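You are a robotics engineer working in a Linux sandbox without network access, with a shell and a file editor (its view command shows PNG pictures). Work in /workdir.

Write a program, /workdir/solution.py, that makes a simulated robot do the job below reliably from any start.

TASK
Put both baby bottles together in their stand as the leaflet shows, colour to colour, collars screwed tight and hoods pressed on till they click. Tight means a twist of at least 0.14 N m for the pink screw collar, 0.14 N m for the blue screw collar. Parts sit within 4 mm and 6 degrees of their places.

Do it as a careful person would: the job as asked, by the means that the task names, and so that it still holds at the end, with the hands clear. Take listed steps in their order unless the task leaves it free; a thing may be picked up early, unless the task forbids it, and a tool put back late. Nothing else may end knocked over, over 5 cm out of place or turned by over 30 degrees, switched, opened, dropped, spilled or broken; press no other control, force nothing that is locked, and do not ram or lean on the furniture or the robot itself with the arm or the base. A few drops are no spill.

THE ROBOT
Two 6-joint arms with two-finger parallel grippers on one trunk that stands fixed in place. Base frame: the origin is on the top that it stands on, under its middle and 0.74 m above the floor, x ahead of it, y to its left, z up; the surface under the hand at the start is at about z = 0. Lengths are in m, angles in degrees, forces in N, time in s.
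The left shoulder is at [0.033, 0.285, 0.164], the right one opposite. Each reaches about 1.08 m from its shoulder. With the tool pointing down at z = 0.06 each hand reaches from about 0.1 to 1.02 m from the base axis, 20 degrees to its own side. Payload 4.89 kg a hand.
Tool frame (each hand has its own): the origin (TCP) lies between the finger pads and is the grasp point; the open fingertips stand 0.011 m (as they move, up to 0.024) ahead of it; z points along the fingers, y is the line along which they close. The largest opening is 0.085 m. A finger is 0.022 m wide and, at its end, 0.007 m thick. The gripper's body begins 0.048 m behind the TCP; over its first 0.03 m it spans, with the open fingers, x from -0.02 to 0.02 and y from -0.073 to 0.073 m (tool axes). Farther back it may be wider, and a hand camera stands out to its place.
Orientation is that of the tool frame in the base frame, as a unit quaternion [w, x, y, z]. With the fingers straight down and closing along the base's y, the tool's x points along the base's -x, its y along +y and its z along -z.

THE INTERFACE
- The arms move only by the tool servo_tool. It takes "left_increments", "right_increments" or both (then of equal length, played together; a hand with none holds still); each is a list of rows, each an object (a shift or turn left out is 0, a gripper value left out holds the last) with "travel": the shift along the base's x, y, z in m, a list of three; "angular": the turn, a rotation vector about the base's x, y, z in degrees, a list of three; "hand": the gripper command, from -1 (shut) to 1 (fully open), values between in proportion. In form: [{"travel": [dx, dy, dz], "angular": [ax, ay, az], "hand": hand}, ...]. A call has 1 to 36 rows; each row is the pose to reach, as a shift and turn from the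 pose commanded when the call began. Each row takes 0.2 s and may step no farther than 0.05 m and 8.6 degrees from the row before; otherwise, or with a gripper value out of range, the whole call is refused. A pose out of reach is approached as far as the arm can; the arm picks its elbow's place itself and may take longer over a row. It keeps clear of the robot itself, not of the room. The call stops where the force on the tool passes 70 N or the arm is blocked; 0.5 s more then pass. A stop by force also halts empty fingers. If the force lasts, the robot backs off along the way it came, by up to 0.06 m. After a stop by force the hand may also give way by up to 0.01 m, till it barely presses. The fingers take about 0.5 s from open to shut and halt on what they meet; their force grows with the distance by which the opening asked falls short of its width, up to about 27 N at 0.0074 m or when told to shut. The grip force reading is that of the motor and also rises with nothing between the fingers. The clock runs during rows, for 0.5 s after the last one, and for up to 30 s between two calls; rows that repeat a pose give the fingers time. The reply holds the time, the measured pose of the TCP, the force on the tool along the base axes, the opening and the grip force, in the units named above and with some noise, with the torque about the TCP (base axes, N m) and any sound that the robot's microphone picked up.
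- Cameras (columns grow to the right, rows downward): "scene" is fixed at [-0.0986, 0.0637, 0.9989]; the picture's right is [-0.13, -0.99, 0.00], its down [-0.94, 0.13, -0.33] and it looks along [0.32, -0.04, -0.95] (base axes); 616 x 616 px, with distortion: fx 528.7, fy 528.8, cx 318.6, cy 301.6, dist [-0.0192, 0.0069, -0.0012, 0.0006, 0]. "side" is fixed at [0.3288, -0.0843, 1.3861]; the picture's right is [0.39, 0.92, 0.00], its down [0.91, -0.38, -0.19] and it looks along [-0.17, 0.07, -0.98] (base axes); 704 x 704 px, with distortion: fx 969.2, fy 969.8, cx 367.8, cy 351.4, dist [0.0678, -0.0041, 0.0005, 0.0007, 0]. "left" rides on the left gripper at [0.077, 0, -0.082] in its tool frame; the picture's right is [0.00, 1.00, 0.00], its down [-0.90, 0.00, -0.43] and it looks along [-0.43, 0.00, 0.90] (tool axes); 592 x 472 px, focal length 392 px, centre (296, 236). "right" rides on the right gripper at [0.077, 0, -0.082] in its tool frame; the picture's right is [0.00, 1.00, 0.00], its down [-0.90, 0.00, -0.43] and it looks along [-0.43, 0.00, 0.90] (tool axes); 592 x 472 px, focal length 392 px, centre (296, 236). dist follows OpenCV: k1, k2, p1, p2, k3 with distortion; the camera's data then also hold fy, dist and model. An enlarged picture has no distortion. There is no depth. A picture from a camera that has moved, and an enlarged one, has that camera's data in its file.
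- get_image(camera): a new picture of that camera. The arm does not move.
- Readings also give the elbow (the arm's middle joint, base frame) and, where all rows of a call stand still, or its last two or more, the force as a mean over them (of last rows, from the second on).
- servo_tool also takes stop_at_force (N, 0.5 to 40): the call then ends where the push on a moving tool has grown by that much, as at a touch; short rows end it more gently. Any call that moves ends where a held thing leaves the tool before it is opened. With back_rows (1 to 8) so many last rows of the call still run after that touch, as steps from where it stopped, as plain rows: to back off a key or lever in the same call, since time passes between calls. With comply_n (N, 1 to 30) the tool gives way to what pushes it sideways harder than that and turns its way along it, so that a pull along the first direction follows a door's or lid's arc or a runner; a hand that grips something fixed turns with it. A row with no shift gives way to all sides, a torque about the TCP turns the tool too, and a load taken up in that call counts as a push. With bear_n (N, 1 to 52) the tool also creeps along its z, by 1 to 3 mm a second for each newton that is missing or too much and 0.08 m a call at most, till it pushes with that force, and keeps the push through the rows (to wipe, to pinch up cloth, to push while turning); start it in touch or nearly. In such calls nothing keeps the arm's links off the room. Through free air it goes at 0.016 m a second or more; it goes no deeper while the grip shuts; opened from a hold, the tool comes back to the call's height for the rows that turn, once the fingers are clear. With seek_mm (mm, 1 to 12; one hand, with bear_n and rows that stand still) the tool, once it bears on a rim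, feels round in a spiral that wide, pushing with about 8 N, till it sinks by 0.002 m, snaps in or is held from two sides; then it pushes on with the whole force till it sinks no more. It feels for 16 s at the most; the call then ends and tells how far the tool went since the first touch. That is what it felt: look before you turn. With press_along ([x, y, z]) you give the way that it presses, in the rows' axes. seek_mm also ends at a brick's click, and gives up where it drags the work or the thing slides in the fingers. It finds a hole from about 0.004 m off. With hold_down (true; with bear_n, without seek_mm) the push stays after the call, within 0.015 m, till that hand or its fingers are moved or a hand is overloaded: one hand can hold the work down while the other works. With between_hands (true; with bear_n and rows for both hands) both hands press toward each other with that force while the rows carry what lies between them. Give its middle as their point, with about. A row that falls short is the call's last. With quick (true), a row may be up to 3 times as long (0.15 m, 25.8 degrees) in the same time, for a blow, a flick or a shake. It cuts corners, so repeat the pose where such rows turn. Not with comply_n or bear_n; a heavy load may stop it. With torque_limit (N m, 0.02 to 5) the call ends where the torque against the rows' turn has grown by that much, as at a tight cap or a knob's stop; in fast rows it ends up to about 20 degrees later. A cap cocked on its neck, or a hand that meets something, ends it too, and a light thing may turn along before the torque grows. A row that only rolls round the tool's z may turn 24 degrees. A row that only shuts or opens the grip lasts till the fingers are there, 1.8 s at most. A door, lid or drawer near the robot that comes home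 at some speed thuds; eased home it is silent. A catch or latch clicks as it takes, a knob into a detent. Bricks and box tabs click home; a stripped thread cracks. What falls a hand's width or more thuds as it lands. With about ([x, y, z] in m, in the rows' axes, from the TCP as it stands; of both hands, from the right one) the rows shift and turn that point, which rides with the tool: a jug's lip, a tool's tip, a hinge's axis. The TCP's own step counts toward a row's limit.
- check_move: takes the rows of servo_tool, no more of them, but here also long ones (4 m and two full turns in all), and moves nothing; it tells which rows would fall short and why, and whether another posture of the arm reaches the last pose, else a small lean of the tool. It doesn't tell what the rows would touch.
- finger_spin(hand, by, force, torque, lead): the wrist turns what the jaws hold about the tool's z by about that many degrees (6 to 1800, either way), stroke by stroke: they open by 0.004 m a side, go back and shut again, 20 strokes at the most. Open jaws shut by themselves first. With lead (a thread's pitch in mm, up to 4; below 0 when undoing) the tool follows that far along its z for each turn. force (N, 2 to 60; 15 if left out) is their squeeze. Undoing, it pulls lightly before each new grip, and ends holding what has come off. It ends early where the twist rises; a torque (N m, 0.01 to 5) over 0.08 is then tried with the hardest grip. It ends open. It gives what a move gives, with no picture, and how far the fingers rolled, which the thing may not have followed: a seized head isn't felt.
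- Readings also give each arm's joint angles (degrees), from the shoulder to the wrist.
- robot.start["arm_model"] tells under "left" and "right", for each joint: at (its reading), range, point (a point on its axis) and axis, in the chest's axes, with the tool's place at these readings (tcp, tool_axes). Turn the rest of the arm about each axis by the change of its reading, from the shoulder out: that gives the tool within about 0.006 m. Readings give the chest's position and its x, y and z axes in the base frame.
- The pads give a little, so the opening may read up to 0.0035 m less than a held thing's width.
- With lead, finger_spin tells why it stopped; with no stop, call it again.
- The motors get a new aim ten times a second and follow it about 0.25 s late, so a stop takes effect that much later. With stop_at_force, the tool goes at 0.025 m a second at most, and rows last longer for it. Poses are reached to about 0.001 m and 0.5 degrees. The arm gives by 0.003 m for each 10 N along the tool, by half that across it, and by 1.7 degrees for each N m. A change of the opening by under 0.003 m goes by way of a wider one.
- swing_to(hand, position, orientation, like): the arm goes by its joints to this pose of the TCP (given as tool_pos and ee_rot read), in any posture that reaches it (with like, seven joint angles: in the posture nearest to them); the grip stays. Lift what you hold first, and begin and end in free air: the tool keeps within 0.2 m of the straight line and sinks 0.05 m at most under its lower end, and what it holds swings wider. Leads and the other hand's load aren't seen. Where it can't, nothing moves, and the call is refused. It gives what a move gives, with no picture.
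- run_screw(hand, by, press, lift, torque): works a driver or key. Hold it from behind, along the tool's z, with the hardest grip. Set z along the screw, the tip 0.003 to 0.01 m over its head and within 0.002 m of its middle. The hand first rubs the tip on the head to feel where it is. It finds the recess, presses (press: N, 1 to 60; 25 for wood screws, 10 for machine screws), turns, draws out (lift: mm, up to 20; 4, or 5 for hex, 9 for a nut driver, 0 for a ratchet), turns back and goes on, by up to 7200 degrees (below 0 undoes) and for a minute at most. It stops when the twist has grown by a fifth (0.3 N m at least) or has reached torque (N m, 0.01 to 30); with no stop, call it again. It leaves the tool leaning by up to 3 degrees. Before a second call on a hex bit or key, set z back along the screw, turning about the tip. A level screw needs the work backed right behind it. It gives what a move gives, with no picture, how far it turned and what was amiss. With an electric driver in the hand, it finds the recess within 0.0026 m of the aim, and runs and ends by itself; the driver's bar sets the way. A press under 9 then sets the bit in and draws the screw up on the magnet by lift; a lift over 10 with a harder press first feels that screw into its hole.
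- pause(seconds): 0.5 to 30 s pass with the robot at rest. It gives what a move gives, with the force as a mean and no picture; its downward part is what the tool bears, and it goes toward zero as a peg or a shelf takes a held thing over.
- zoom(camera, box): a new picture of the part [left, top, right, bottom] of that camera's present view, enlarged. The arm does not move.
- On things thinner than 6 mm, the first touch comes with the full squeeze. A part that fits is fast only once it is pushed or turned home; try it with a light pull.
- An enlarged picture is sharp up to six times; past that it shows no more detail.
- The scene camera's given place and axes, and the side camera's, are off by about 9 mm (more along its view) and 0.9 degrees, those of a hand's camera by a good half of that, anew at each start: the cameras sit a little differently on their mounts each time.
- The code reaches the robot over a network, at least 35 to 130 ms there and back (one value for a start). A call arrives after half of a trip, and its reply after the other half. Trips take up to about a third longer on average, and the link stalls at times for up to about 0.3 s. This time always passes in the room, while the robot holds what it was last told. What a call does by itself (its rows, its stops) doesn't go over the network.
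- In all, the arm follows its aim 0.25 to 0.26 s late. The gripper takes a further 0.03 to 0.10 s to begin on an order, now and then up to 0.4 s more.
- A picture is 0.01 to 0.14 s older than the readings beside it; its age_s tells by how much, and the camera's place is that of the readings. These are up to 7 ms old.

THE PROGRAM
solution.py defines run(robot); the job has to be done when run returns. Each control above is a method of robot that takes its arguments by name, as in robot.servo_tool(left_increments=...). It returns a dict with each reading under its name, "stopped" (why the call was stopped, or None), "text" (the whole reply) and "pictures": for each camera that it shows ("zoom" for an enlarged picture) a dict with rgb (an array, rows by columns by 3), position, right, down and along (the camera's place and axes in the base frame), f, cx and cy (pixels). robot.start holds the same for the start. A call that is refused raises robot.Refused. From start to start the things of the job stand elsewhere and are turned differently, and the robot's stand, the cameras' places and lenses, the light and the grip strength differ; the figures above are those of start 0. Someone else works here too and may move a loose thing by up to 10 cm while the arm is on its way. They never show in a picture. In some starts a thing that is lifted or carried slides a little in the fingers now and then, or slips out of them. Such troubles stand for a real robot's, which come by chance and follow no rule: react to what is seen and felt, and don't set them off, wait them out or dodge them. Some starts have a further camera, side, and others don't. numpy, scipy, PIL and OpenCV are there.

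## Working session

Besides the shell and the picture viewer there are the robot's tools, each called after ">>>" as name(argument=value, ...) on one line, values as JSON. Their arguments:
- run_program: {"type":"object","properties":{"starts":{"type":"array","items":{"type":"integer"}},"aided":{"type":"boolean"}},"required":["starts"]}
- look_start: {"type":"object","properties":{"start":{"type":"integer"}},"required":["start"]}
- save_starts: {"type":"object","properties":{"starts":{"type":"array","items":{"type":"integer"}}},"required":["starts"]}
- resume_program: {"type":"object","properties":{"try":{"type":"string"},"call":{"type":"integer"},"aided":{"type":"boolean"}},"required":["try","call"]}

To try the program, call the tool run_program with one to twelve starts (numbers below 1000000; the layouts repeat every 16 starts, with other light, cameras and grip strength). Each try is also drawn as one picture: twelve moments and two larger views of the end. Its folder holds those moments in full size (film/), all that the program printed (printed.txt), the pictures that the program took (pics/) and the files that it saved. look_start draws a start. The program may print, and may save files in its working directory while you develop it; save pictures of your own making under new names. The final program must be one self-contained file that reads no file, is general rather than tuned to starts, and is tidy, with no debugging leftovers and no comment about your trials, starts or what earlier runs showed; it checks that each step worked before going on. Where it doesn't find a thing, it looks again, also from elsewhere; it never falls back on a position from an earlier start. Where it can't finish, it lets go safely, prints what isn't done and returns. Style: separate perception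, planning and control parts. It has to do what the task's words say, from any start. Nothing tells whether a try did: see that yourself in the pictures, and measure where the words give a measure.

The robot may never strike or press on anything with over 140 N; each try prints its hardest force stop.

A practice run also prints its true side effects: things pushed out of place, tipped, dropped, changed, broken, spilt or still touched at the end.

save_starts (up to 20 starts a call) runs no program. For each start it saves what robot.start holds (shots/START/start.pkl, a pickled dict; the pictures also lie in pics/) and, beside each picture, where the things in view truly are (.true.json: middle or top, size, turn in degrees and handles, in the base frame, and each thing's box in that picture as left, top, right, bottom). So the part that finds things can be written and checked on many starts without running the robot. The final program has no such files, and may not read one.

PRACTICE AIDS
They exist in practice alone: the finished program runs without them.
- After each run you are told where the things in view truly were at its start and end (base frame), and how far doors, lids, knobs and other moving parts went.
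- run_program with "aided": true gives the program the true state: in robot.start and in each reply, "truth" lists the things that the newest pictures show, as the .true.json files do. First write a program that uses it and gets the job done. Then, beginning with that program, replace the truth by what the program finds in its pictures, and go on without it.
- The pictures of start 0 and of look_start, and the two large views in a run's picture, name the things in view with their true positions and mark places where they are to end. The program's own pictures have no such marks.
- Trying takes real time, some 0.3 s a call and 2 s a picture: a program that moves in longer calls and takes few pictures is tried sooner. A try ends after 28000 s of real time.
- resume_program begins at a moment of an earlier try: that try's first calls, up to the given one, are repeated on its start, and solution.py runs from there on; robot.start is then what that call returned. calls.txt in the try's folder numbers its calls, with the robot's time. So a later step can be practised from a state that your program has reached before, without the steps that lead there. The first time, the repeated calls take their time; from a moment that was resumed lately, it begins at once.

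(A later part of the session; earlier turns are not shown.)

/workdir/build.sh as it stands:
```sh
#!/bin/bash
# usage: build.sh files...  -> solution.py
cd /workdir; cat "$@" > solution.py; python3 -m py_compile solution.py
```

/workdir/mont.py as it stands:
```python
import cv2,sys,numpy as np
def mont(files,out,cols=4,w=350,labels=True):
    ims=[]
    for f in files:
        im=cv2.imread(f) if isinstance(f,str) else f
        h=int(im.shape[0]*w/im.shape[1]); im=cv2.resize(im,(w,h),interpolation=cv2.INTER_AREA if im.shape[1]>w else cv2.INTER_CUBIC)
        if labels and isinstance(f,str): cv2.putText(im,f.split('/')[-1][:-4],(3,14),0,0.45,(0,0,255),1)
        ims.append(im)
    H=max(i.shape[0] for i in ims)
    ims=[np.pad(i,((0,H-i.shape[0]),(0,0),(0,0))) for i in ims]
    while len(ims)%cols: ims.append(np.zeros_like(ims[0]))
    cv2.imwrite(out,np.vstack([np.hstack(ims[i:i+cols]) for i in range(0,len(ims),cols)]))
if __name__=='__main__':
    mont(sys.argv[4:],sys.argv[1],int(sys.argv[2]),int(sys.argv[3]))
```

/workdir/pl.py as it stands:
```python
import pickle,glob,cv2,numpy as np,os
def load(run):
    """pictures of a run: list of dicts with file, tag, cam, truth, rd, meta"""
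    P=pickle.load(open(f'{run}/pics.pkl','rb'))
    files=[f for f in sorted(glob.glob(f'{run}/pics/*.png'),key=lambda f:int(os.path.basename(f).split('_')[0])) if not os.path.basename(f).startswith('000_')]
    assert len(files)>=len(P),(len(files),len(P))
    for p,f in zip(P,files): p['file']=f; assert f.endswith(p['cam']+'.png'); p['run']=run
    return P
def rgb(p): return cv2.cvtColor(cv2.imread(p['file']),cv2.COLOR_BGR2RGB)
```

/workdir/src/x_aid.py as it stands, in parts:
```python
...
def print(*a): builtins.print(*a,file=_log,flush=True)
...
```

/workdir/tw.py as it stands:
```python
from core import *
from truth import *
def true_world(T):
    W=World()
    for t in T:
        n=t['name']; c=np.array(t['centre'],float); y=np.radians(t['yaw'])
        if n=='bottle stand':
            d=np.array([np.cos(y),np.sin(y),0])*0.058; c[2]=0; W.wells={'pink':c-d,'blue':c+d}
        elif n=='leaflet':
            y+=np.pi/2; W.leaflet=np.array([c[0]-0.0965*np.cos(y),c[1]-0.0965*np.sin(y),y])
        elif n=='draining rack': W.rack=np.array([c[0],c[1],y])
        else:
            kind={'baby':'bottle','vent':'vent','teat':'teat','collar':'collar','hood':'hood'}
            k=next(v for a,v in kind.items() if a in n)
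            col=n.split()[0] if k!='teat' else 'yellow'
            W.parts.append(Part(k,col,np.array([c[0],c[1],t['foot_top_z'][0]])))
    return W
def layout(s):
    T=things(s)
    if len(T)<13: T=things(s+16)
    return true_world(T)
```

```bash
    wrap(Eyes,'take_stock',lambda r,E,V:log('stock',r,len(V),'leaflet',E.world.leaflet,[(p.name,spy.err(p)) for p in E.world.parts if not spy.truth or not spy.err(p) or np.abs(np.array(spy.err(p)[5:].split(']')[0].split(),float)).max()>2.5][:4] if spy.truth else '',len(E.world.parts)))
    wrap(Eyes,'locate',lambda r,E,v,p:log('   locate',len(spy.pics)-1,p.name,r,sc(),mm(p.foot),spy.err(p)))
    wrap(Eyes,'in_hand',lambda r,E,v,p,g:log('   hand',len(spy.pics)-1,'%.2f'%last['best'],None if r is None else mm(r.foot-g.foot),spy.err(p),'w',mm(v.opening)),lambda *a:last.update(best=0))
    wrap(Eyes,'target',lambda r,E,v,c:log('   target %.2f/%.2f'%(r.score,r.seen),mm(r.foot-(E.world.stack(c)[-1].foot if len(E.world.stack(c))>1 else E.world.wells[c]))[:2]))
    wrap(G,'plan_taking',lambda r,W,p,c,j:log('TAKE',spy.n,p.name,p.foot,*((r[0].side,'yaw %.0f lean %.0f merit %.1f'%(np.degrees(r[0].yaw),np.degrees(np.arcsin(-r[0].grip.axis[0])),1000*r[0].merit)) if r else ())))
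    wrap(G,'plan_screwing',lambda r,W,c:log('SCREW',spy.n,c,*((r[0].holder,r[0].position,r[0].rot[:,2],np.degrees([r[0].start,r[0].end]),'merit %.1f'%(1000*r[0].merit)) if r else ())))
    wrap(Job,'slide_home',lambda r,J,p,rot:log('  home',r,mm(J.load.arm.position-p),J.load.arm.sounds),lambda J,p,rot:last.update(p=p))
    wrap(Arm,'line',lambda r,A,*a,**k:k.get('stop_at_force') in(4,14,30) and log('   lower',k['stop_at_force'],mm(A.position-last['p']),bool(r['stopped']),A.read('wrist_force')))
    wrap(Arm,'roll',lambda r,A,ang,pace,tr,**k:k and (r[1] or pace==1) and log('   roll %.0f'%np.degrees(last.update(tot=last.get('tot',0)+r[0]) or last['tot']),r[1],pace,A.read('torque'),A.read('wrist_force')) or (k and not(r[1] or pace==1) and last.update(tot=last.get('tot',0)+r[0])))
    wrap(Job,'screw',None,lambda *a:last.update(tot=0))
    def shots(J):
        for c in ('scene','side'):
            try: spy.get_image(camera=c)
            except Exception: pass
    wrap(Job,'free_hands',None,shots)
    try: _run(spy)
    except Exception as e:
        log('FAILED',traceback.format_exc()[-900:]); builtins.print('FAILED',repr(e)[:200])
    log('real',_time.time()-t0,'cpu',_time.process_time())
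E
echo 'cd /workdir; cat src/a_head.py src/b_kin.py src/b2_parts.py src/c1_fit.py src/c2_find.py src/d_plan.py src/e_ctl.py src/f_job.py > core.py' > mkcore.sh; sh mkcore.sh; python3 -m pyflakes core.py 2>&1 | head
cat > feas4.py <<'E'
from tw import *
import time,sys
np.set_printoptions(precision=3,suppress=True,linewidth=200)
for s in range(16):
    W=layout(s); J={a:PARKS[0] for a in SIDES}; out=[]; t0=time.process_time()
    for q in W.parts: q.foot[2]=q.shape.rests
    if s==0:
        for side in SIDES:
            m=MIRROR[side]; sp=Space(side,W.solids(),PARKS[0])
            print([[int(1000*sp.clearance(inverse(side,np.array([x,y,0.36])*m,tool_rotation(np.radians(a)*m[1],np.radians(l))))) for x,y,a,l in L] for L in LOOKOUTS])
    for k in ORDER:
        for c in COLOURS:
            p=min(W.loose(k,c),key=lambda p:np.linalg.norm(p.foot-W.wells[c])); m=plan_taking(W,p,c,J)
            out.append(f"{m[0].side[0]}{np.degrees(np.arcsin(-m[0].grip.axis[0])):.0f}:{m[0].merit*1000:.0f}" if m else 'NONE')
            p.foot=W.wells[c]+p.shape.seat*UP; p.well=c
        if k=='collar':
            for c in COLOURS:
                m=plan_screwing(W,c); out.append(f"[{m[0].holder[0]} {np.degrees(m[0].start-m[0].end):.0f} {m[0].merit*1000-0.03*np.degrees(m[0].start-m[0].end):.0f}]" if m else '[NONE]')
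    print(s,' '.join(out),'%.0fs'%(time.process_time()-t0),flush=True)
E
python3 feas4.py
```

```text
python3.13: No module named pyflakes
[[101, 77, 69], [65, 67, 75], [101, 64, 68]]
[[101, 86, 100], [88, 58, 101], [101, 83, 36]]
0 r-0:19 l-0:20 l-0:18 l-0:18 l-10:18 l-20:17 l-0:18 r-10:18 [l 60 11] [l 60 14] r-10:13 r-0:20 11s
1 r-0:20 l-0:19 l-0:18 l-0:18 l-20:16 l30:12 l-10:19 r-0:18 [l 60 11] [r 60 15] r-20:15 r-30:14 11s
2 r-0:20 l-0:19 l-0:18 l-0:18 l-20:17 l10:17 l-10:19 r-10:18 [r 60 12] [r 60 14] l-0:13 r30:14 11s
3 r-0:20 l-0:20 l-0:18 l-10:17 l-20:16 l30:14 l10:17 r10:17 [l 60 16] [r 60 11] r-10:17 r-30:14 12s
4 r-0:20 l-0:20 l-0:18 l-0:17 l-30:13 l30:12 l-10:19 r-30:14 [l 60 14] [r 60 14] r-30:13 r-10:19 12s
5 r-0:20 l-0:20 l-0:18 l-0:18 l-20:17 l20:15 l-10:19 r-0:19 [l 60 7] [r 60 14] r-20:17 r-10:18 10s
6 r-0:20 l-0:20 l-0:18 l-0:18 l-10:18 l-30:15 l10:17 r10:17 [l 60 9] [r 60 18] r-30:15 r-10:18 10s
7 r-0:19 l-0:20 l-0:18 l-10:17 l-10:18 r-0:15 l-10:19 r-0:19 [l 60 11] [r 60 11] r-20:16 r-20:15 9s
8 r-0:20 l-0:19 l-0:18 l-0:18 l20:15 r-0:15 l-10:19 r-30:15 [r 60 7] [r 60 14] r30:13 r-0:20 10s
9 r-0:20 l-0:19 l-0:18 l-0:18 l-10:18 l-30:14 l10:18 r-0:19 [l 60 11] [r 60 13] r-10:19 r-0:20 9s
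10 r-0:20 l10:19 l-0:18 l-0:18 l-10:19 l-20:17 l-0:19 r-20:16 [l 60 14] [r 60 17] r-20:15 r-20:17 10s
11 r-0:20 l-0:20 l-0:18 l-0:18 l20:15 l-10:19 l-10:19 r-20:16 [r 60 12] [r 60 14] l20:10 r-20:16 10s
12 r-0:20 l-0:20 l-0:18 l-0:18 l20:15 l30:12 l-10:19 r-30:14 [l 60 11] [r 60 18] r-20:17 r-10:19 11s
13 r-0:20 l-0:20 l-0:18 l-0:18 l-10:18 l30:14 l-10:19 r-20:17 [l 60 10] [r 60 11] r-10:18 r30:12 12s
14 r-0:20 l-0:20 l-0:18 l-0:18 l10:14 l-20:17 l-0:19 r-20:15 [l 150 11] [r 60 18] l10:12 r-20:17 12s
15 r-0:20 l-0:20 l-0:18 l-0:18 l10:14 l20:15 l-10:19 r-10:19 [r 60 7] [r 60 15] r20:14 r-10:19 12s
```

```bash
cd /workdir; cat > dev.sh <<'E'
cd /workdir; sh mkcore.sh; ./build.sh core.py src/z_dev.py
E
sh dev.sh; wc -l solution.py; free -m
```

```text
1700 solution.py
               total        used        free      shared  buff/cache   available
Mem:            3984         305        3699          13         200        3679
Swap:              0           0           0
```

>>> run_program(starts=[16,17,18,19,20,21,22,23], aided=true)

```text
start 16: the program ran to its end; ended at 1578 s after 737 calls; force stops 0; side effects: none; picture: runs/019_start16/film.png
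truly, at the start (base frame, m): bottle stand middle [0.138, -0.039, 0.018], turned -92.0 degrees; pink baby bottle middle [0.231, -0.214, 0.061], turned -66.0 degrees; green vent tube middle [0.267, 0.249, 0.058], turned -98.0 degrees; bottle teat middle [0.009, 0.212, 0.024], turned -121.0 degrees; blue baby bottle middle [0.259, 0.091, 0.061], turned -78.0 degrees; green vent tube middle [0.256, 0.174, 0.058], turned -98.0 degrees; bottle teat middle [0.085, 0.199, 0.024], turned -88.0 degrees; pink screw collar middle [0.1, 0.121, 0.013], turned -85.0 degrees; pink bottle hood middle [0.113, -0.205, 0.026], turned -116.0 degrees; blue screw collar middle [0.006, -0.166, 0.013], turned -107.0 degrees; blue bottle hood middle [0.329, -0.222, 0.026], turned -83.0 degrees; leaflet middle [0.439, 0.058, 0.133], turned -84.0 degrees; draining rack middle [0.261, 0.212, 0.039], turned -98.0 degrees
truly, at the end (base frame, m): bottle stand middle [0.138, -0.041, 0.018], turned -93.0 degrees; pink baby bottle middle [0.14, 0.016, 0.071], turned -53.0 degrees; green vent tube middle [0.135, -0.099, 0.106], turned -160.0 degrees; blue baby bottle middle [0.134, -0.099, 0.071], turned -60.0 degrees; pink screw collar middle [0.14, 0.016, 0.132], turned -12.0 degrees; pink bottle hood middle [0.14, 0.016, 0.166], turned -169.0 degrees; blue screw collar middle [0.134, -0.099, 0.132], turned 153.0 degrees; blue bottle hood middle [0.134, -0.099, 0.166], turned -84.0 degrees; draining rack middle [0.261, 0.212, 0.039], turned -98.0 degrees; leaflet middle [0.439, 0.058, 0.133], turned -84.0 degrees

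start 17: the program ran to its end; ended at 678 s after 361 calls; force stops 0; side effects: none; picture: runs/019_start17/film.png
truly, at the start (base frame, m): bottle stand middle [0.158, -0.066, 0.018], turned -119.0 degrees; pink baby bottle middle [0.238, -0.247, 0.061], turned -64.0 degrees; green vent tube middle [0.298, 0.287, 0.058], turned -78.0 degrees; bottle teat middle [0.079, 0.304, 0.024], turned -76.0 degrees; blue baby bottle middle [0.2, 0.15, 0.061], turned -61.0 degrees; green vent tube middle [0.313, 0.212, 0.058], turned -78.0 degrees; bottle teat middle [0.151, 0.278, 0.024], turned -66.0 degrees; pink screw collar middle [0.106, 0.176, 0.013], turned -78.0 degrees; pink bottle hood middle [0.041, -0.246, 0.026], turned -80.0 degrees; blue screw collar middle [0.006, -0.125, 0.013], turned -117.0 degrees; blue bottle hood middle [0.211, -0.372, 0.026], turned -114.0 degrees; leaflet middle [0.438, -0.068, 0.133], turned -79.0 degrees; draining rack middle [0.305, 0.249, 0.039], turned -78.0 degrees
truly, at the end (base frame, m): bottle stand middle [0.158, -0.066, 0.018], turned -120.0 degrees; pink baby bottle middle [0.187, -0.015, 0.071], turned -62.0 degrees; blue baby bottle middle [0.13, -0.115, 0.071], turned -73.0 degrees; pink screw collar middle [0.187, -0.015, 0.132], turned -98.0 degrees; pink bottle hood middle [0.187, -0.015, 0.166], turned -90.0 degrees; blue screw collar middle [0.13, -0.115, 0.132], turned 163.0 degrees; blue bottle hood middle [0.13, -0.115, 0.166], turned -75.0 degrees; draining rack middle [0.305, 0.249, 0.039], turned -78.0 degrees; leaflet middle [0.438, -0.068, 0.133], turned -79.0 degrees

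start 18: the program ran to its end; ended at 919 s after 456 calls; force stops 0; side effects: none; picture: runs/019_start18/film.png
truly, at the start (base frame, m): bottle stand middle [0.157, -0.064, 0.018], turned -82.0 degrees; pink baby bottle middle [0.28, -0.186, 0.061], turned -111.0 degrees; green vent tube middle [0.304, 0.304, 0.058], turned -87.0 degrees; bottle teat middle [0.061, 0.227, 0.024], turned -127.0 degrees; blue baby bottle middle [0.219, 0.139, 0.061], turned -102.0 degrees; green vent tube middle [0.308, 0.228, 0.058], turned -87.0 degrees; bottle teat middle [0.208, 0.26, 0.024], turned -120.0 degrees; pink screw collar middle [0.035, 0.146, 0.013], turned -80.0 degrees; pink bottle hood middle [0.143, -0.233, 0.026], turned -96.0 degrees; blue screw collar middle [0.031, -0.165, 0.013], turned -122.0 degrees; blue bottle hood middle [0.172, -0.317, 0.026], turned -59.0 degrees; leaflet middle [0.453, -0.047, 0.133], turned -92.0 degrees; draining rack middle [0.306, 0.266, 0.039], turned -87.0 degrees
truly, at the end (base frame, m): bottle stand middle [0.157, -0.064, 0.018], turned -82.0 degrees; pink baby bottle middle [0.148, -0.007, 0.071], turned -121.0 degrees; bottle teat middle [0.148, -0.007, 0.158], turned -79.0 degrees; blue baby bottle middle [0.165, -0.121, 0.071], turned -76.0 degrees; green vent tube middle [0.147, -0.008, 0.106], turned -134.0 degrees; bottle teat middle [0.166, -0.121, 0.158], turned -19.0 degrees; pink screw collar middle [0.148, -0.007, 0.14], turned -50.0 degrees; pink bottle hood middle [0.143, -0.233, 0.026], turned -96.0 degrees; blue screw collar middle [0.165, -0.121, 0.132], turned -32.0 degrees; blue bottle hood middle [0.172, -0.317, 0.026], turned -59.0 degrees; draining rack middle [0.306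, 0.266, 0.039], turned -87.0 degrees
Stopped: no clear path for the left arm. Not done: screw the pink collar tight, and the steps after that.

start 19: the program ran to its end; ended at 638 s after 351 calls; force stops 0; side effects: none; picture: runs/019_start19/film.png
truly, at the start (base frame, m): bottle stand middle [0.19, -0.054, 0.018], turned -104.0 degrees; pink baby bottle middle [0.29, -0.265, 0.061], turned -93.0 degrees; green vent tube middle [0.231, 0.318, 0.058], turned -78.0 degrees; bottle teat middle [0.006, 0.288, 0.024], turned -111.0 degrees; blue baby bottle middle [0.138, 0.156, 0.061], turned -95.0 degrees; green vent tube middle [0.247, 0.243, 0.058], turned -78.0 degrees; bottle teat middle [0.11, 0.253, 0.024], turned -63.0 degrees; pink screw collar middle [0.003, 0.107, 0.013], turned -77.0 degrees; pink bottle hood middle [0.156, -0.228, 0.026], turned -120.0 degrees; blue screw collar middle [0.022, -0.104, 0.013], turned -57.0 degrees; blue bottle hood middle [0.22, -0.394, 0.026], turned -123.0 degrees; leaflet middle [0.469, -0.161, 0.133], turned -99.0 degrees; draining rack middle [0.239, 0.281, 0.039], turned -78.0 degrees
truly, at the end (base frame, m): bottle stand middle [0.189, -0.054, 0.018], turned -104.0 degrees; pink baby bottle middle [0.203, 0.001, 0.071], turned -52.0 degrees; bottle teat middle [0.175, -0.11, 0.158], turned 141.0 degrees; blue baby bottle middle [0.175, -0.11, 0.071], turned -127.0 degrees; green vent tube middle [0.203, 0.001, 0.106], turned -118.0 degrees; bottle teat middle [0.202, 0.001, 0.158], turned -13.0 degrees; pink screw collar middle [0.203, 0.001, 0.132], turned -65.0 degrees; pink bottle hood middle [0.203, 0.001, 0.166], turned -118.0 degrees; blue screw collar middle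 [0.175, -0.11, 0.132], turned -60.0 degrees; blue bottle hood middle [0.175, -0.11, 0.166], turned 155.0 degrees; leaflet middle [0.469, -0.161, 0.133], turned -99.0 degrees; draining rack middle [0.239, 0.281, 0.039], turned -78.0 degrees

start 20: the program ran to its end; ended at 643 s after 357 calls; force stops 0; side effects: none; picture: runs/019_start20/film.png
truly, at the start (base frame, m): bottle stand middle [0.165, -0.005, 0.018], turned -103.0 degrees; pink baby bottle middle [0.174, -0.209, 0.061], turned -52.0 degrees; green vent tube middle [0.244, 0.323, 0.058], turned -66.0 degrees; bottle teat middle [0.034, 0.301, 0.024], turned -123.0 degrees; blue baby bottle middle [0.149, 0.177, 0.061], turned -99.0 degrees; green vent tube middle [0.275, 0.254, 0.058], turned -66.0 degrees; bottle teat middle [0.15, 0.309, 0.024], turned -108.0 degrees; pink screw collar middle [0.031, 0.158, 0.013], turned -97.0 degrees; pink bottle hood middle [0.172, -0.332, 0.026], turned -72.0 degrees; blue screw collar middle [0.061, -0.259, 0.013], turned -116.0 degrees; blue bottle hood middle [0.296, -0.31, 0.026], turned -93.0 degrees; leaflet middle [0.474, -0.153, 0.133], turned -84.0 degrees; draining rack middle [0.26, 0.288, 0.039], turned -66.0 degrees
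truly, at the end (base frame, m): bottle stand middle [0.165, -0.005, 0.018], turned -103.0 degrees; pink baby bottle middle [0.178, 0.051, 0.071], turned 28.0 degrees; green vent tube middle [0.154, -0.061, 0.106], turned 165.0 degrees; bottle teat middle [0.154, -0.06, 0.158], turned 113.0 degrees; blue baby bottle middle [0.153, -0.061, 0.071], turned -100.0 degrees; green vent tube middle [0.178, 0.051, 0.106], turned -105.0 degrees; bottle teat middle [0.178, 0.051, 0.158], turned -58.0 degrees; pink screw collar middle [0.178, 0.051, 0.132], turned -76.0 degrees; pink bottle hood middle [0.178, 0.051, 0.166], turned 98.0 degrees; blue screw collar middle [0.153, -0.061, 0.132], turned 44.0 degrees; blue bottle hood middle [0.153, -0.061, 0.166], turned -33.0 degrees; leaflet middle [0.474, -0.153, 0.133], turned -84.0 degrees; draining rack middle [0.26, 0.288, 0.039], turned -66.0 degrees

start 21: the program ran to its end; ended at 679 s after 389 calls; force stops 0; side effects: none; picture: runs/019_start21/film.png
truly, at the start (base frame, m): bottle stand middle [0.191, -0.016, 0.018], turned -87.0 degrees; pink baby bottle middle [0.218, -0.186, 0.061], turned -82.0 degrees; green vent tube middle [0.267, 0.253, 0.058], turned -96.0 degrees; bottle teat middle [0.123, 0.244, 0.024], turned -95.0 degrees; blue baby bottle middle [0.075, 0.128, 0.061], turned -66.0 degrees; green vent tube middle [0.259, 0.178, 0.058], turned -96.0 degrees; bottle teat middle [0.17, 0.319, 0.024], turned -92.0 degrees; pink screw collar middle [-0.013, 0.191, 0.013], turned -82.0 degrees; pink bottle hood middle [0.085, -0.222, 0.026], turned -62.0 degrees; blue screw collar middle [0.064, -0.127, 0.013], turned -99.0 degrees; blue bottle hood middle [0.253, -0.289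, 0.026], turned -70.0 degrees; leaflet middle [0.446, 0.034, 0.133], turned -92.0 degrees; draining rack middle [0.263, 0.215, 0.039], turned -96.0 degrees
truly, at the end (base frame, m): bottle stand middle [0.191, -0.016, 0.018], turned -87.0 degrees; pink baby bottle middle [0.189, 0.042, 0.071], turned -52.0 degrees; green vent tube middle [0.195, -0.073, 0.106], turned -146.0 degrees; bottle teat middle [0.189, 0.042, 0.158], turned -56.0 degrees; blue baby bottle middle [0.195, -0.073, 0.071], turned -66.0 degrees; green vent tube middle [0.189, 0.042, 0.106], turned -117.0 degrees; pink screw collar middle [0.189, 0.042, 0.132], turned -42.0 degrees; pink bottle hood middle [0.189, 0.042, 0.166], turned 92.0 degrees; blue screw collar middle [0.195, -0.073, 0.132], turned -110.0 degrees; blue bottle hood middle [0.195, -0.073, 0.166], turned -30.0 degrees; draining rack middle [0.263, 0.215, 0.039], turned -96.0 degrees

start 22: the program ran to its end; ended at 814 s after 431 calls; force stops 0; side effects: none; picture: runs/019_start22/film.png
truly, at the start (base frame, m): bottle stand middle [0.178, -0.058, 0.018], turned -99.0 degrees; pink baby bottle middle [0.353, -0.211, 0.061], turned -103.0 degrees; green vent tube middle [0.303, 0.207, 0.058], turned -78.0 degrees; bottle teat middle [-0.005, 0.266, 0.024], turned -61.0 degrees; blue baby bottle middle [0.186, 0.184, 0.061], turned -129.0 degrees; green vent tube middle [0.318, 0.132, 0.058], turned -78.0 degrees; bottle teat middle [0.21, 0.276, 0.024], turned -105.0 degrees; pink screw collar middle [0.055, 0.099, 0.013], turned -111.0 degrees; pink bottle hood middle [0.098, -0.257, 0.026], turned -107.0 degrees; blue screw collar middle [0.031, -0.098, 0.013], turned -101.0 degrees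; blue bottle hood middle [0.248, -0.281, 0.026], turned -63.0 degrees; leaflet middle [0.478, 0.085, 0.133], turned -90.0 degrees; draining rack middle [0.311, 0.17, 0.039], turned -78.0 degrees
truly, at the end (base frame, m): bottle stand middle [0.177, -0.058, 0.018], turned -100.0 degrees; pink baby bottle middle [0.187, -0.001, 0.071], turned -64.0 degrees; green vent tube middle [0.168, -0.116, 0.106], turned -104.0 degrees; bottle teat middle [0.168, -0.116, 0.158], turned 79.0 degrees; blue baby bottle middle [0.167, -0.115, 0.071], turned -140.0 degrees; green vent tube middle [0.187, 0.0, 0.106], turned -108.0 degrees; bottle teat middle [0.188, -0.001, 0.158], turned -105.0 degrees; pink screw collar middle [0.187, -0.001, 0.132], turned -44.0 degrees; pink bottle hood middle [0.098, -0.257, 0.026], turned -107.0 degrees; blue screw collar middle [0.167, -0.115, 0.14], turned -102.0 degrees; blue bottle hood middle [0.248, -0.281, 0.026], turned -63.0 degrees; leaflet middle [0.478, 0.085, 0.133], turned -90.0 degrees; draining rack middle [0.311, 0.17, 0.039], turned -78.0 degrees
Stopped: the right fingers closed to 0.000 m instead of 0.058 m. Not done: screw the blue collar tight, and the steps after that.

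start 23: the program ran to its end; ended at 460 s after 242 calls; force stops 6, the hardest at 119 N; side effects: none; picture: runs/019_start23/film.png
truly, at the start (base frame, m): bottle stand middle [0.153, -0.065, 0.018], turned -64.0 degrees; pink baby bottle middle [0.212, -0.239, 0.061], turned -118.0 degrees; green vent tube middle [0.228, 0.338, 0.058], turned -79.0 degrees; bottle teat middle [-0.008, 0.267, 0.024], turned -89.0 degrees; blue baby bottle middle [0.235, 0.142, 0.061], turned -68.0 degrees; green vent tube middle [0.243, 0.263, 0.058], turned -79.0 degrees; bottle teat middle [0.074, 0.208, 0.024], turned -68.0 degrees; pink screw collar middle [-0.007, 0.177, 0.013], turned -115.0 degrees; pink bottle hood middle [0.07, -0.242, 0.026], turned -110.0 degrees; blue screw collar middle [-0.006, -0.132, 0.013], turned -103.0 degrees; blue bottle hood middle [0.229, -0.366, 0.026], turned -112.0 degrees; leaflet middle [0.405, -0.076, 0.133], turned -90.0 degrees; draining rack middle [0.235, 0.3, 0.039], turned -79.0 degrees
truly, at the end (base frame, m): bottle stand middle [0.153, -0.065, 0.018], turned -64.0 degrees; pink baby bottle middle [0.128, -0.012, 0.071], turned 85.0 degrees; green vent tube middle [0.18, -0.116, 0.106], turned -129.0 degrees; bottle teat middle [-0.008, 0.267, 0.024], turned -89.0 degrees; blue baby bottle middle [0.179, -0.117, 0.071], turned -58.0 degrees; green vent tube middle [0.128, -0.011, 0.106], turned -90.0 degrees; bottle teat middle [0.128, -0.011, 0.158], turned -26.0 degrees; pink screw collar middle [-0.007, 0.177, 0.013], turned -115.0 degrees; pink bottle hood middle [0.07, -0.242, 0.026], turned -110.0 degrees; blue screw collar middle [-0.006, -0.132, 0.013], turned -103.0 degrees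; blue bottle hood middle [0.229, -0.366, 0.026], turned -112.0 degrees; draining rack middle [0.235, 0.3, 0.039], turned -79.0 degrees; leaflet middle [0.405, -0.076, 0.133], turned -90.0 degrees
Stopped: the left arm was stopped on its way: stopped in row 12 (left hand): the force on the tool passed its limit at 119 N (the readings are from after the stop); the commanded pose is now the measured one. Not done: put the teat of the blue bottle in place, and the steps after that.
```

```bash
cd /workdir; for s in 16 17 18 19 20 21 22 23; do echo "== $s"; grep "TROUBLE\|JUMP\|  #\|FAILED\|real\|stock" runs/019_start$s/log.txt | grep -v "heard: snap" | cut -c1-190 | head -32; done
```

```text
== 16
  55.6 stock True 6 leaflet [0.346 0.05  0.1  ] [] 10
 211.1   JUMP 125 bottle teat [0.009, 0.212, 0.024] -> [-0.001, 0.126, 0.024] tilt 0 hand dist 0.10
 211.1 TROUBLE 126 the yellow teat is no longer where it was
 244.3 stock True 6 leaflet [0.346 0.05  0.09 ] [] 10
 476.6 TROUBLE 270 no clear path for the left arm
 532.5 stock True 6 leaflet [0.346 0.048 0.1  ] [('pink collar', 'err [ 0.3 -3.1  0.8] tilt 0.0(0)')] 10
 541.6 TROUBLE 293 no clear path for the left arm
 594.2 stock True 6 leaflet [0.346 0.048 0.1  ] [('pink collar', 'err [ 0.3 -3.1  0.8] tilt 0.0(0)')] 10
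 602.3 TROUBLE 315 no clear path for the left arm
 657.7 stock True 6 leaflet [0.346 0.048 0.1  ] [('pink bottle', 'err [ 29.8 -12.2  -0.7] tilt 0.0(0)'), ('green vent', 'err [ 28.9 -11.3   1.6] tilt 0.0(0)'), ('yellow teat', 'err [ 29.9 -1
 831.5 TROUBLE 419 the pink hood and its place cannot be made out
 877.7 stock True 6 leaflet [0.346 0.048 0.1  ] [('pink bottle', 'err [ 29.8 -12.2  -0.7] tilt 0.0(0)'), ('green vent', 'err [ 28.9 -12.3   1.6] tilt 0.0(0)'), ('yellow teat', 'err [ 29.9 -1
 904.8 TROUBLE 458 the pink hood and its place cannot be made out
 949.9 stock True 6 leaflet [0.346 0.048 0.1  ] [('pink bottle', 'err [ 29.8 -12.2  -0.7] tilt 0.0(0)'), ('green vent', 'err [ 28.9 -12.3   1.6] tilt 0.0(0)'), ('yellow teat', 'err [ 29.9 -1
1009.3 TROUBLE 516 the pink hood and its place cannot be made out
1061.6 stock True 6 leaflet [0.346 0.05  0.1  ] [('pink bottle', 'err [ 29.8 -12.2  -0.7] tilt 0.0(0)'), ('green vent', 'err [ 28.9 -12.3   1.6] tilt 0.0(0)'), ('yellow teat', 'err [ 29.9 -1
1104.8 TROUBLE 558 the pink hood and its place cannot be made out
1131.2 TROUBLE 566 no clear path for the right arm
1183.2 stock True 6 leaflet [0.346 0.048 0.1  ] [('pink bottle', 'err [ 29.8 -12.2  -0.7] tilt 0.0(0)'), ('green vent', 'err [ 28.9 -12.3   1.6] tilt 0.0(0)'), ('yellow teat', 'err [ 29.9 -1
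1226.8 TROUBLE 601 the pink hood and its place cannot be made out
1251.6 TROUBLE 609 no clear path for the right arm
1309.8 stock True 6 leaflet [0.346 0.048 0.1  ] [('pink bottle', 'err [ 29.8 -12.2  -0.7] tilt 0.0(0)'), ('green vent', 'err [ 28.9 -12.3   1.6] tilt 0.0(0)'), ('yellow teat', 'err [ 29.9 -1
1339.1 TROUBLE 642 the pink hood and its place cannot be made out
1391.3 stock True 6 leaflet [0.346 0.05  0.09 ] [('pink bottle', 'err [ 29.8 -12.2  -0.7] tilt 0.0(0)'), ('green vent', 'err [ 28.9 -12.3   1.6] tilt 0.0(0)'), ('yellow teat', 'err [ 29.9 -1
1432.7 TROUBLE 684 the pink hood and its place cannot be made out
1458.0 TROUBLE 692 no clear path for the right arm
1513.7 stock True 6 leaflet [0.346 0.048 0.1  ] [('pink collar', 'err [ 0.3 -3.1  0.8] tilt 0.0(0)'), ('blue collar', 'err [-1.   2.6  1.5] tilt 0.0(0)')] 10
1578.4 real 2933.981372356415 cpu 277.74428197
== 17
  56.6 stock True 6 leaflet [ 0.346 -0.086  0.19 ] [] 10
 678.4 real 1485.0996279716492 cpu 42.910416111
== 18
  56.4 stock True 6 leaflet [ 0.36  -0.044 -0.04 ] [] 10
 329.3   # 184 left hand out of reach, approached as far as the arm can: row 19 (row 19: the arm would meet the other arm; short by 0.015 m and 1.0 degrees)
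 330.1   # 185 left hand out of reach, approached as far as the arm can: row 1 (row 1: the arm would meet the other arm; short by 0.024 m and 2.0 degrees)
 331.0   # 186 left hand out of reach, approached as far as the arm can: row 1 (row 1: the arm would meet the other arm; short by 0.024 m and 2.0 degrees)
 331.0 TROUBLE 186 no clear path for the left arm
 373.2 stock True 6 leaflet [ 0.36  -0.044 -0.04 ] [] 10
 389.4   # 212 left hand out of reach, approached as far as the arm can: row 19 (row 19: the arm would meet the other arm; short by 0.023 m and 2.0 degrees)
 390.2   # 213 left hand out of reach, approached as far as the arm can: row 1 (row 1: the arm would meet the other arm; short by 0.026 m and 2.0 degrees)
 391.0   # 214 left hand out of reach, approached as far as the arm can: row 1 (row 1: the arm would meet the other arm; short by 0.027 m and 2.0 degrees)
 391.0 TROUBLE 214 no clear path for the left arm
 432.8 stock True 6 leaflet [ 0.36  -0.044 -0.04 ] [] 10
 592.6   # 307 left hand out of reach, approached as far as the arm can: row 19 (row 19: the arm would meet the other arm; short by 0.019 m and 1.0 degrees)
 593.5   # 308 left hand out of reach, approached as far as the arm can: row 1 (row 1: the arm would meet the other arm; short by 0.025 m and 2.0 degrees)
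 594.4   # 309 left hand out of reach, approached as far as the arm can: row 1 (row 1: the arm would meet the other arm; short by 0.026 m and 2.0 degrees)
 594.4 TROUBLE 309 no clear path for the left arm
 637.2 stock True 6 leaflet [ 0.358 -0.044 -0.04 ] [] 10
 653.0   # 335 left hand out of reach, approached as far as the arm can: row 19 (row 19: the arm would meet the other arm; short by 0.019 m and 1.0 degrees)
 653.9   # 336 left hand out of reach, approached as far as the arm can: row 1 (row 1: the arm would meet the other arm; short by 0.028 m and 2.0 degrees)
 654.7   # 337 left hand out of reach, approached as far as the arm can: row 1 (row 1: the arm would meet the other arm; short by 0.027 m and 2.0 degrees)
 654.7 TROUBLE 337 no clear path for the left arm
 696.9 stock True 6 leaflet [ 0.36  -0.044 -0.04 ] [] 10
 713.3   # 363 left hand out of reach, approached as far as the arm can: row 19 (row 19: the arm would meet the other arm; short by 0.02 m and 1.0 degrees)
 714.1   # 364 left hand out of reach, approached as far as the arm can: row 1 (row 1: the arm would meet the other arm; short by 0.026 m and 2.0 degrees)
 715.0   # 365 left hand out of reach, approached as far as the arm can: row 1 (row 1: the arm would meet the other arm; short by 0.026 m and 2.0 degrees)
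 715.0 TROUBLE 365 no clear path for the left arm
 757.6 stock True 6 leaflet [ 0.36  -0.044 -0.04 ] [] 10
 774.6   # 391 left hand out of reach, approached as far as the arm can: row 19 (row 19: the arm would meet the other arm; short by 0.019 m and 1.0 degrees)
 775.5   # 392 left hand out of reach, approached as far as the arm can: row 1 (row 1: the arm would meet the other arm; short by 0.026 m and 2.0 degrees)
 776.3   # 393 left hand out of reach, approached as far as the arm can: row 1 (row 1: the arm would meet the other arm; short by 0.027 m and 2.0 degrees)
 776.3 TROUBLE 393 no clear path for the left arm
 821.1 stock True 6 leaflet [ 0.36  -0.044 -0.04 ] [] 10
 838.2   # 419 left hand out of reach, approached as far as the arm can: row 19 (row 19: the arm would meet the other arm; short by 0.02 m and 1.0 degrees)
== 19
  55.1 stock True 6 leaflet [ 0.376 -0.148 -0.15 ] [] 10
 637.8 real 1334.8240473270416 cpu 33.198895382
== 20
  56.0 stock True 6 leaflet [ 0.38  -0.164  0.1  ] [] 10
 642.6 real 1410.1823348999023 cpu 32.036314226
== 21
  53.0 stock True 6 leaflet [ 0.352  0.038 -0.04 ] [] 10
 568.9   JUMP 323 pink bottle hood [0.085, -0.222, 0.026] -> [0.057, -0.272, 0.026] tilt 0 hand dist 0.11
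 568.9 TROUBLE 324 the pink hood is no longer where it was
 601.1 stock True 6 leaflet [ 0.352  0.038 -0.04 ] [] 10
 679.1 real 1415.6897206306458 cpu 36.327925386
== 22
  56.5 stock True 6 leaflet [ 0.384  0.086 -0.01 ] [] 10
 216.2   JUMP 125 bottle teat [-0.005, 0.266, 0.024] -> [-0.004, 0.191, 0.024] tilt 0 hand dist 0.08
 216.2 TROUBLE 126 the yellow teat is no longer where it was
 251.9 stock True 6 leaflet [ 0.384  0.086 -0.01 ] [] 10
 523.1   # 279 right hand out of reach, approached as far as the arm can: row 4 (row 4: the arm would meet the other arm; short by 0.005 m and 0.0 degrees)
 528.9 TROUBLE 280 the right fingers closed to 0.000 m instead of 0.058 m
 562.3 stock True 6 leaflet [0.384 0.086 0.   ] [] 10
 580.8   # 308 right hand out of reach, approached as far as the arm can: row 1 (row 1: the arm would meet the other arm; short by 0.003 m and 0.0 degrees)
 582.2 TROUBLE 309 the right fingers closed to 0.000 m instead of 0.058 m
 614.5 stock True 6 leaflet [ 0.384  0.086 -0.01 ] [] 10
 633.0   # 336 right hand out of reach, approached as far as the arm can: row 3 (row 3: the arm would meet the other arm; short by 0.004 m and 0.0 degrees)
 634.7 TROUBLE 337 the right fingers closed to 0.000 m instead of 0.058 m
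 668.0 stock True 6 leaflet [ 0.384  0.086 -0.01 ] [] 10
 687.1   # 365 right hand out of reach, approached as far as the arm can: row 4 (row 4: the arm would meet the other arm; short by 0.004 m and 0.0 degrees)
 688.7 TROUBLE 366 the right fingers closed to 0.000 m instead of 0.058 m
 692.5   JUMP 371 blue screw collar [0.164, -0.114, 0.141] -> [0.168, -0.115, 0.14] tilt 0 hand dist 0.08
 721.9 stock True 6 leaflet [0.384 0.086 0.   ] [] 10
 741.5   # 394 right hand out of reach, approached as far as the arm can: row 4 (row 4: the arm would meet the other arm; short by 0.003 m and 0.0 degrees)
 747.3 TROUBLE 395 the right fingers closed to 0.000 m instead of 0.058 m
 781.0 stock True 6 leaflet [0.384 0.086 0.   ] [('blue bottle', 'err [ 2.7 -0.8 -0.1] tilt 0.0(0)')] 10
 799.7   # 423 right hand out of reach, approached as far as the arm can: row 2 (row 2: the arm would meet the other arm; short by 0.003 m and 0.0 degrees)
 801.4 TROUBLE 424 the right fingers closed to 0.000 m instead of 0.058 m
 813.7 real 1444.4619181156158 cpu 63.826138908
== 23
  55.3 stock True 6 leaflet [ 0.31  -0.076 -0.01 ] [] 10
 221.9   # 125 stops so far: 1, the hardest at 70 N / stopped in row 14 (left hand): the force on the tool passed its limit at 70 N (the readings are from after the stop); the commanded pose
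 221.9 TROUBLE 125 the left arm was stopped on its way: stopped in row 14 (left hand): the force on the tool passed its limit at 70 N (the readings are from after the stop); the commanded po
 223.3   # 128 stops so far: 1, the hardest at 70 N
 224.3   # 129 stops so far: 1, the hardest at 70 N
 230.5   # 130 stops so far: 1, the hardest at 70 N
 231.5   # 131 stops so far: 1, the hardest at 70 N
 236.6   # 132 stops so far: 1, the hardest at 70 N
 237.5   # 133 stops so far: 1, the hardest at 70 N
 239.4   # 135 stops so far: 1, the hardest at 70 N
 243.9   # 137 stops so far: 1, the hardest at 70 N
 245.0   # 139 stops so far: 1, the hardest at 70 N
 248.6   # 140 stops so far: 1, the hardest at 70 N
 252.4   # 141 stops so far: 1, the hardest at 70 N
 254.3   # 143 stops so far: 1, the hardest at 70 N
 258.8   # 145 stops so far: 1, the hardest at 70 N
 258.8 stock True 6 leaflet [ 0.31  -0.076 -0.01 ] [] 10
 266.3   # 147 stops so far: 2, the hardest at 70 N / stopped in row 12 (left hand): the force on the tool passed its limit at 70 N (the readings are from after the stop); the commanded pose
 266.3 TROUBLE 147 the left arm was stopped on its way: stopped in row 12 (left hand): the force on the tool passed its limit at 70 N (the readings are from after the stop); the commanded po
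 273.1   # 150 stops so far: 2, the hardest at 70 N
 274.1   # 151 stops so far: 2, the hardest at 70 N
 275.1   # 152 stops so far: 2, the hardest at 70 N
 276.1   # 153 stops so far: 2, the hardest at 70 N
 279.6   # 154 stops so far: 2, the hardest at 70 N
 284.7   # 155 stops so far: 2, the hardest at 70 N
 286.6   # 157 stops so far: 2, the hardest at 70 N
 291.0   # 159 stops so far: 2, the hardest at 70 N
 292.1   # 161 stops so far: 2, the hardest at 70 N
 295.7   # 162 stops so far: 2, the hardest at 70 N
 299.5   # 163 stops so far: 2, the hardest at 70 N
 301.4   # 165 stops so far: 2, the hardest at 70 N
 306.0   # 167 stops so far: 2, the hardest at 70 N
```

```bash
cd /workdir; grep -v "stops so far: ., the hardest at [0-9]* N$" runs/019_start23/log.txt | awk '$1>195 && $1<275' | cut -c1-170; grep -n "^12[2-6] \|^ *12[2-6]" runs/019_start23/calls.txt | cut -c1-200; echo; for s in 16 17 18 19 20 21 22 23; do python3 - runs/019_start$s/log.txt <<'E'
import sys,re,numpy as np
name=''
for l in open(sys.argv[1]):
    if 'TAKE' in l: name=' '.join(l.split()[3:5])
    m=re.search(r'hand (\d+) ([\d.]+) \[(.*?)\] err \[(.*?)\] tilt (\S+)',l)
    if m:
        d=np.array(m[3].split(),float); e=np.array(m[4].split(),float)
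        if np.abs(d).max()>2 or np.abs(e).max()>1.8 or float(m[2])<0.5 or int(m[5].split('(')[1][:-1])>3: print(sys.argv[1][9:16],name,l.strip()[:110])
    elif ' hand ' in l and 'None' in l: print(sys.argv[1][9:16],name,l.strip()[:110])
E
done
```

```text
 200.9    hand 32 0.85 [ 0.2 -0.5  0.2] err [-0.   0.5 -0.7] tilt 0.6(0) w 12.9
 204.2    hand 33 0.92 [ 0.4 -0.1  0.1] err [-0.8  0.6 -0.6] tilt 0.8(1) w 12.9
 204.2    target 0.94/0.64 [1.2 0.4]
 210.0    lower 4 [-0.2  1.1 -0.5] True [-0.2 -0.4  0.2]
 210.0   home True [-0.2  1.1 -0.5] 
 213.0    locate 34 yellow teat True 0.91/0.90 [127.8 -10.5 133.3] err [-0.2  0.5 -1.2] tilt 0.0(0)
 213.0 TAKE 123 yellow teat [-0.0079  0.2676  0.    ] right yaw 100 lean -0 merit 14.7
 221.9   # 125 stops so far: 1, the hardest at 70 N / stopped in row 14 (left hand): the force on the tool passed its limit at 70 N (the readings are from after the stop)
 221.9 TROUBLE 125 the left arm was stopped on its way: stopped in row 14 (left hand): the force on the tool passed its limit at 70 N (the readings are from after the sto
 258.8 stock True 6 leaflet [ 0.31  -0.076 -0.01 ] [] 10
 258.8 TAKE 146 yellow teat [-0.0085  0.2678  0.    ] right yaw 100 lean -0 merit 14.7
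 266.3   # 147 stops so far: 2, the hardest at 70 N / stopped in row 12 (left hand): the force on the tool passed its limit at 70 N (the readings are from after the stop)
 266.3 TROUBLE 147 the left arm was stopped on its way: stopped in row 12 (left hand): the force on the tool passed its limit at 70 N (the readings are from after the sto
122:122 213.0 s servo_tool
123:123 213.1 s get_image
124:124 218.6 s servo_tool
125:125 221.9 s servo_tool
126:126 222.0 s get_image

start16 green vent 138.0    hand 22 0.92 [0.4 0.1 3. ] err [0.  0.5 0.9] tilt 0.2(0) w 16.7
start16 blue collar 319.0    hand 57 0.96 [-0.3 -0.2  3.5] err [ 0.4 -0.1 -0.3] tilt 0.2(0) w 54.3
start16 pink hood 822.8    hand 92 0.89 [-2.9 -0.1 -0.9] err [ 0.  -0.  -1.3] tilt 0.9(1) w 53.1
start16 pink hood 1217.3    hand 153 0.97 [ 4.1  0.3 -0.1] err [-0.3  0.5  0.4] tilt 0.2(0) w 54.3
start16 pink hood 1549.4    hand 195 0.98 [-2.3  0.2  0.1] err [-0.5  0.3 -0. ] tilt 0.5(1) w 53.8
start19 pink collar 254.4    hand 43 0.94 [ 0. -0. -3.] err [-1.  -0.2  0.1] tilt 0.7(1) w 54.5
start19 blue hood 618.4    hand 65 0.86 [-0.2  0.1 -2.5] err [0.3 0.6 0.5] tilt 1.9(3) w 52.8
start20 blue bottle 109.8    hand 17 0.47 [1.5 0.4 0.9] err [ 0.6 -0.2 -0.7] tilt 0.7(0) w 57.2
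```

```bash
cd /workdir; python3 - <<'E'
from pv import *
P=load('runs/019_start23')
for i,p in enumerate(P):
    if p['cam'] in('scene','side'): print(i,p['file'],p['rd']['left_tool_pos'],p['rd']['left_joint angles'],p['rd']['left_wrist_force'])
F=[p['file'] for p in P if p['cam'] in('scene','side')]
mont(F[:2]+sorted(glob.glob('runs/019_start23/film/*'))[5:7]+sorted(glob.glob('runs/019_start23/film/*'))[-2:],'/tmp/m.png',3,620)
E
```

```text
35 runs/019_start23/pics/153_scene.png [0.3379, 0.664, 0.5021] [-61.8, -14.9, 0.0, 79.4, 64.9, 91.1, -69.4] [0.4, -0.3, -0.1]
36 runs/019_start23/pics/154_side.png [0.3379, 0.664, 0.5021] [-61.8, -14.9, 0.0, 79.4, 64.9, 91.1, -69.4] [0.4, -0.3, -0.1]
43 runs/019_start23/pics/178_scene.png [0.3449, 0.6615, 0.4767] [-61.2, -15.7, 0.0, 84.0, 68.3, 90.2, -62.8] [1.8, -4.5, -1.4]
44 runs/019_start23/pics/179_side.png [0.3449, 0.6615, 0.4767] [-61.2, -15.7, 0.0, 84.0, 68.3, 90.2, -62.8] [1.8, -4.5, -1.4]
51 runs/019_start23/pics/202_scene.png [0.3429, 0.6627, 0.4747] [-61.1, -16.3, 0.0, 84.9, 69.5, 90.9, -63.4] [-1.3, -4.3, 1.0]
52 runs/019_start23/pics/203_side.png [0.3429, 0.6627, 0.4747] [-61.1, -16.3, 0.0, 84.9, 69.5, 90.9, -63.4] [-1.3, -4.3, 1.0]
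59 runs/019_start23/pics/227_scene.png [0.3442, 0.6601, 0.4747] [-60.9, -16.3, 0.0, 84.8, 69.0, 90.5, -63.5] [-0.6, 0.2, 0.9]
60 runs/019_start23/pics/228_side.png [0.3442, 0.6601, 0.4747] [-60.9, -16.3, 0.0, 84.8, 69.0, 90.5, -63.5] [-0.6, 0.2, 0.9]
67 runs/019_start23/pics/250_scene.png [0.3486, 0.6609, 0.4712] [-60.3, -16.0, 0.0, 85.2, 69.9, 90.6, -62.3] [-0.6, 0.3, 1.7]
68 runs/019_start23/pics/251_side.png [0.3486, 0.6609, 0.4712] [-60.3, -16.0, 0.0, 85.2, 69.9, 90.6, -62.3] [-0.6, 0.3, 1.7]
75 runs/019_start23/pics/273_scene.png [0.3329, 0.6657, 0.4806] [-60.9, -17.3, 0.0, 85.1, 70.4, 93.5, -62.9] [1.2, -7.9, 3.2]
76 runs/019_start23/pics/274_side.png [0.3329, 0.6657, 0.4806] [-60.9, -17.3, 0.0, 85.1, 70.4, 93.5, -62.9] [1.2, -7.9, 3.2]
```

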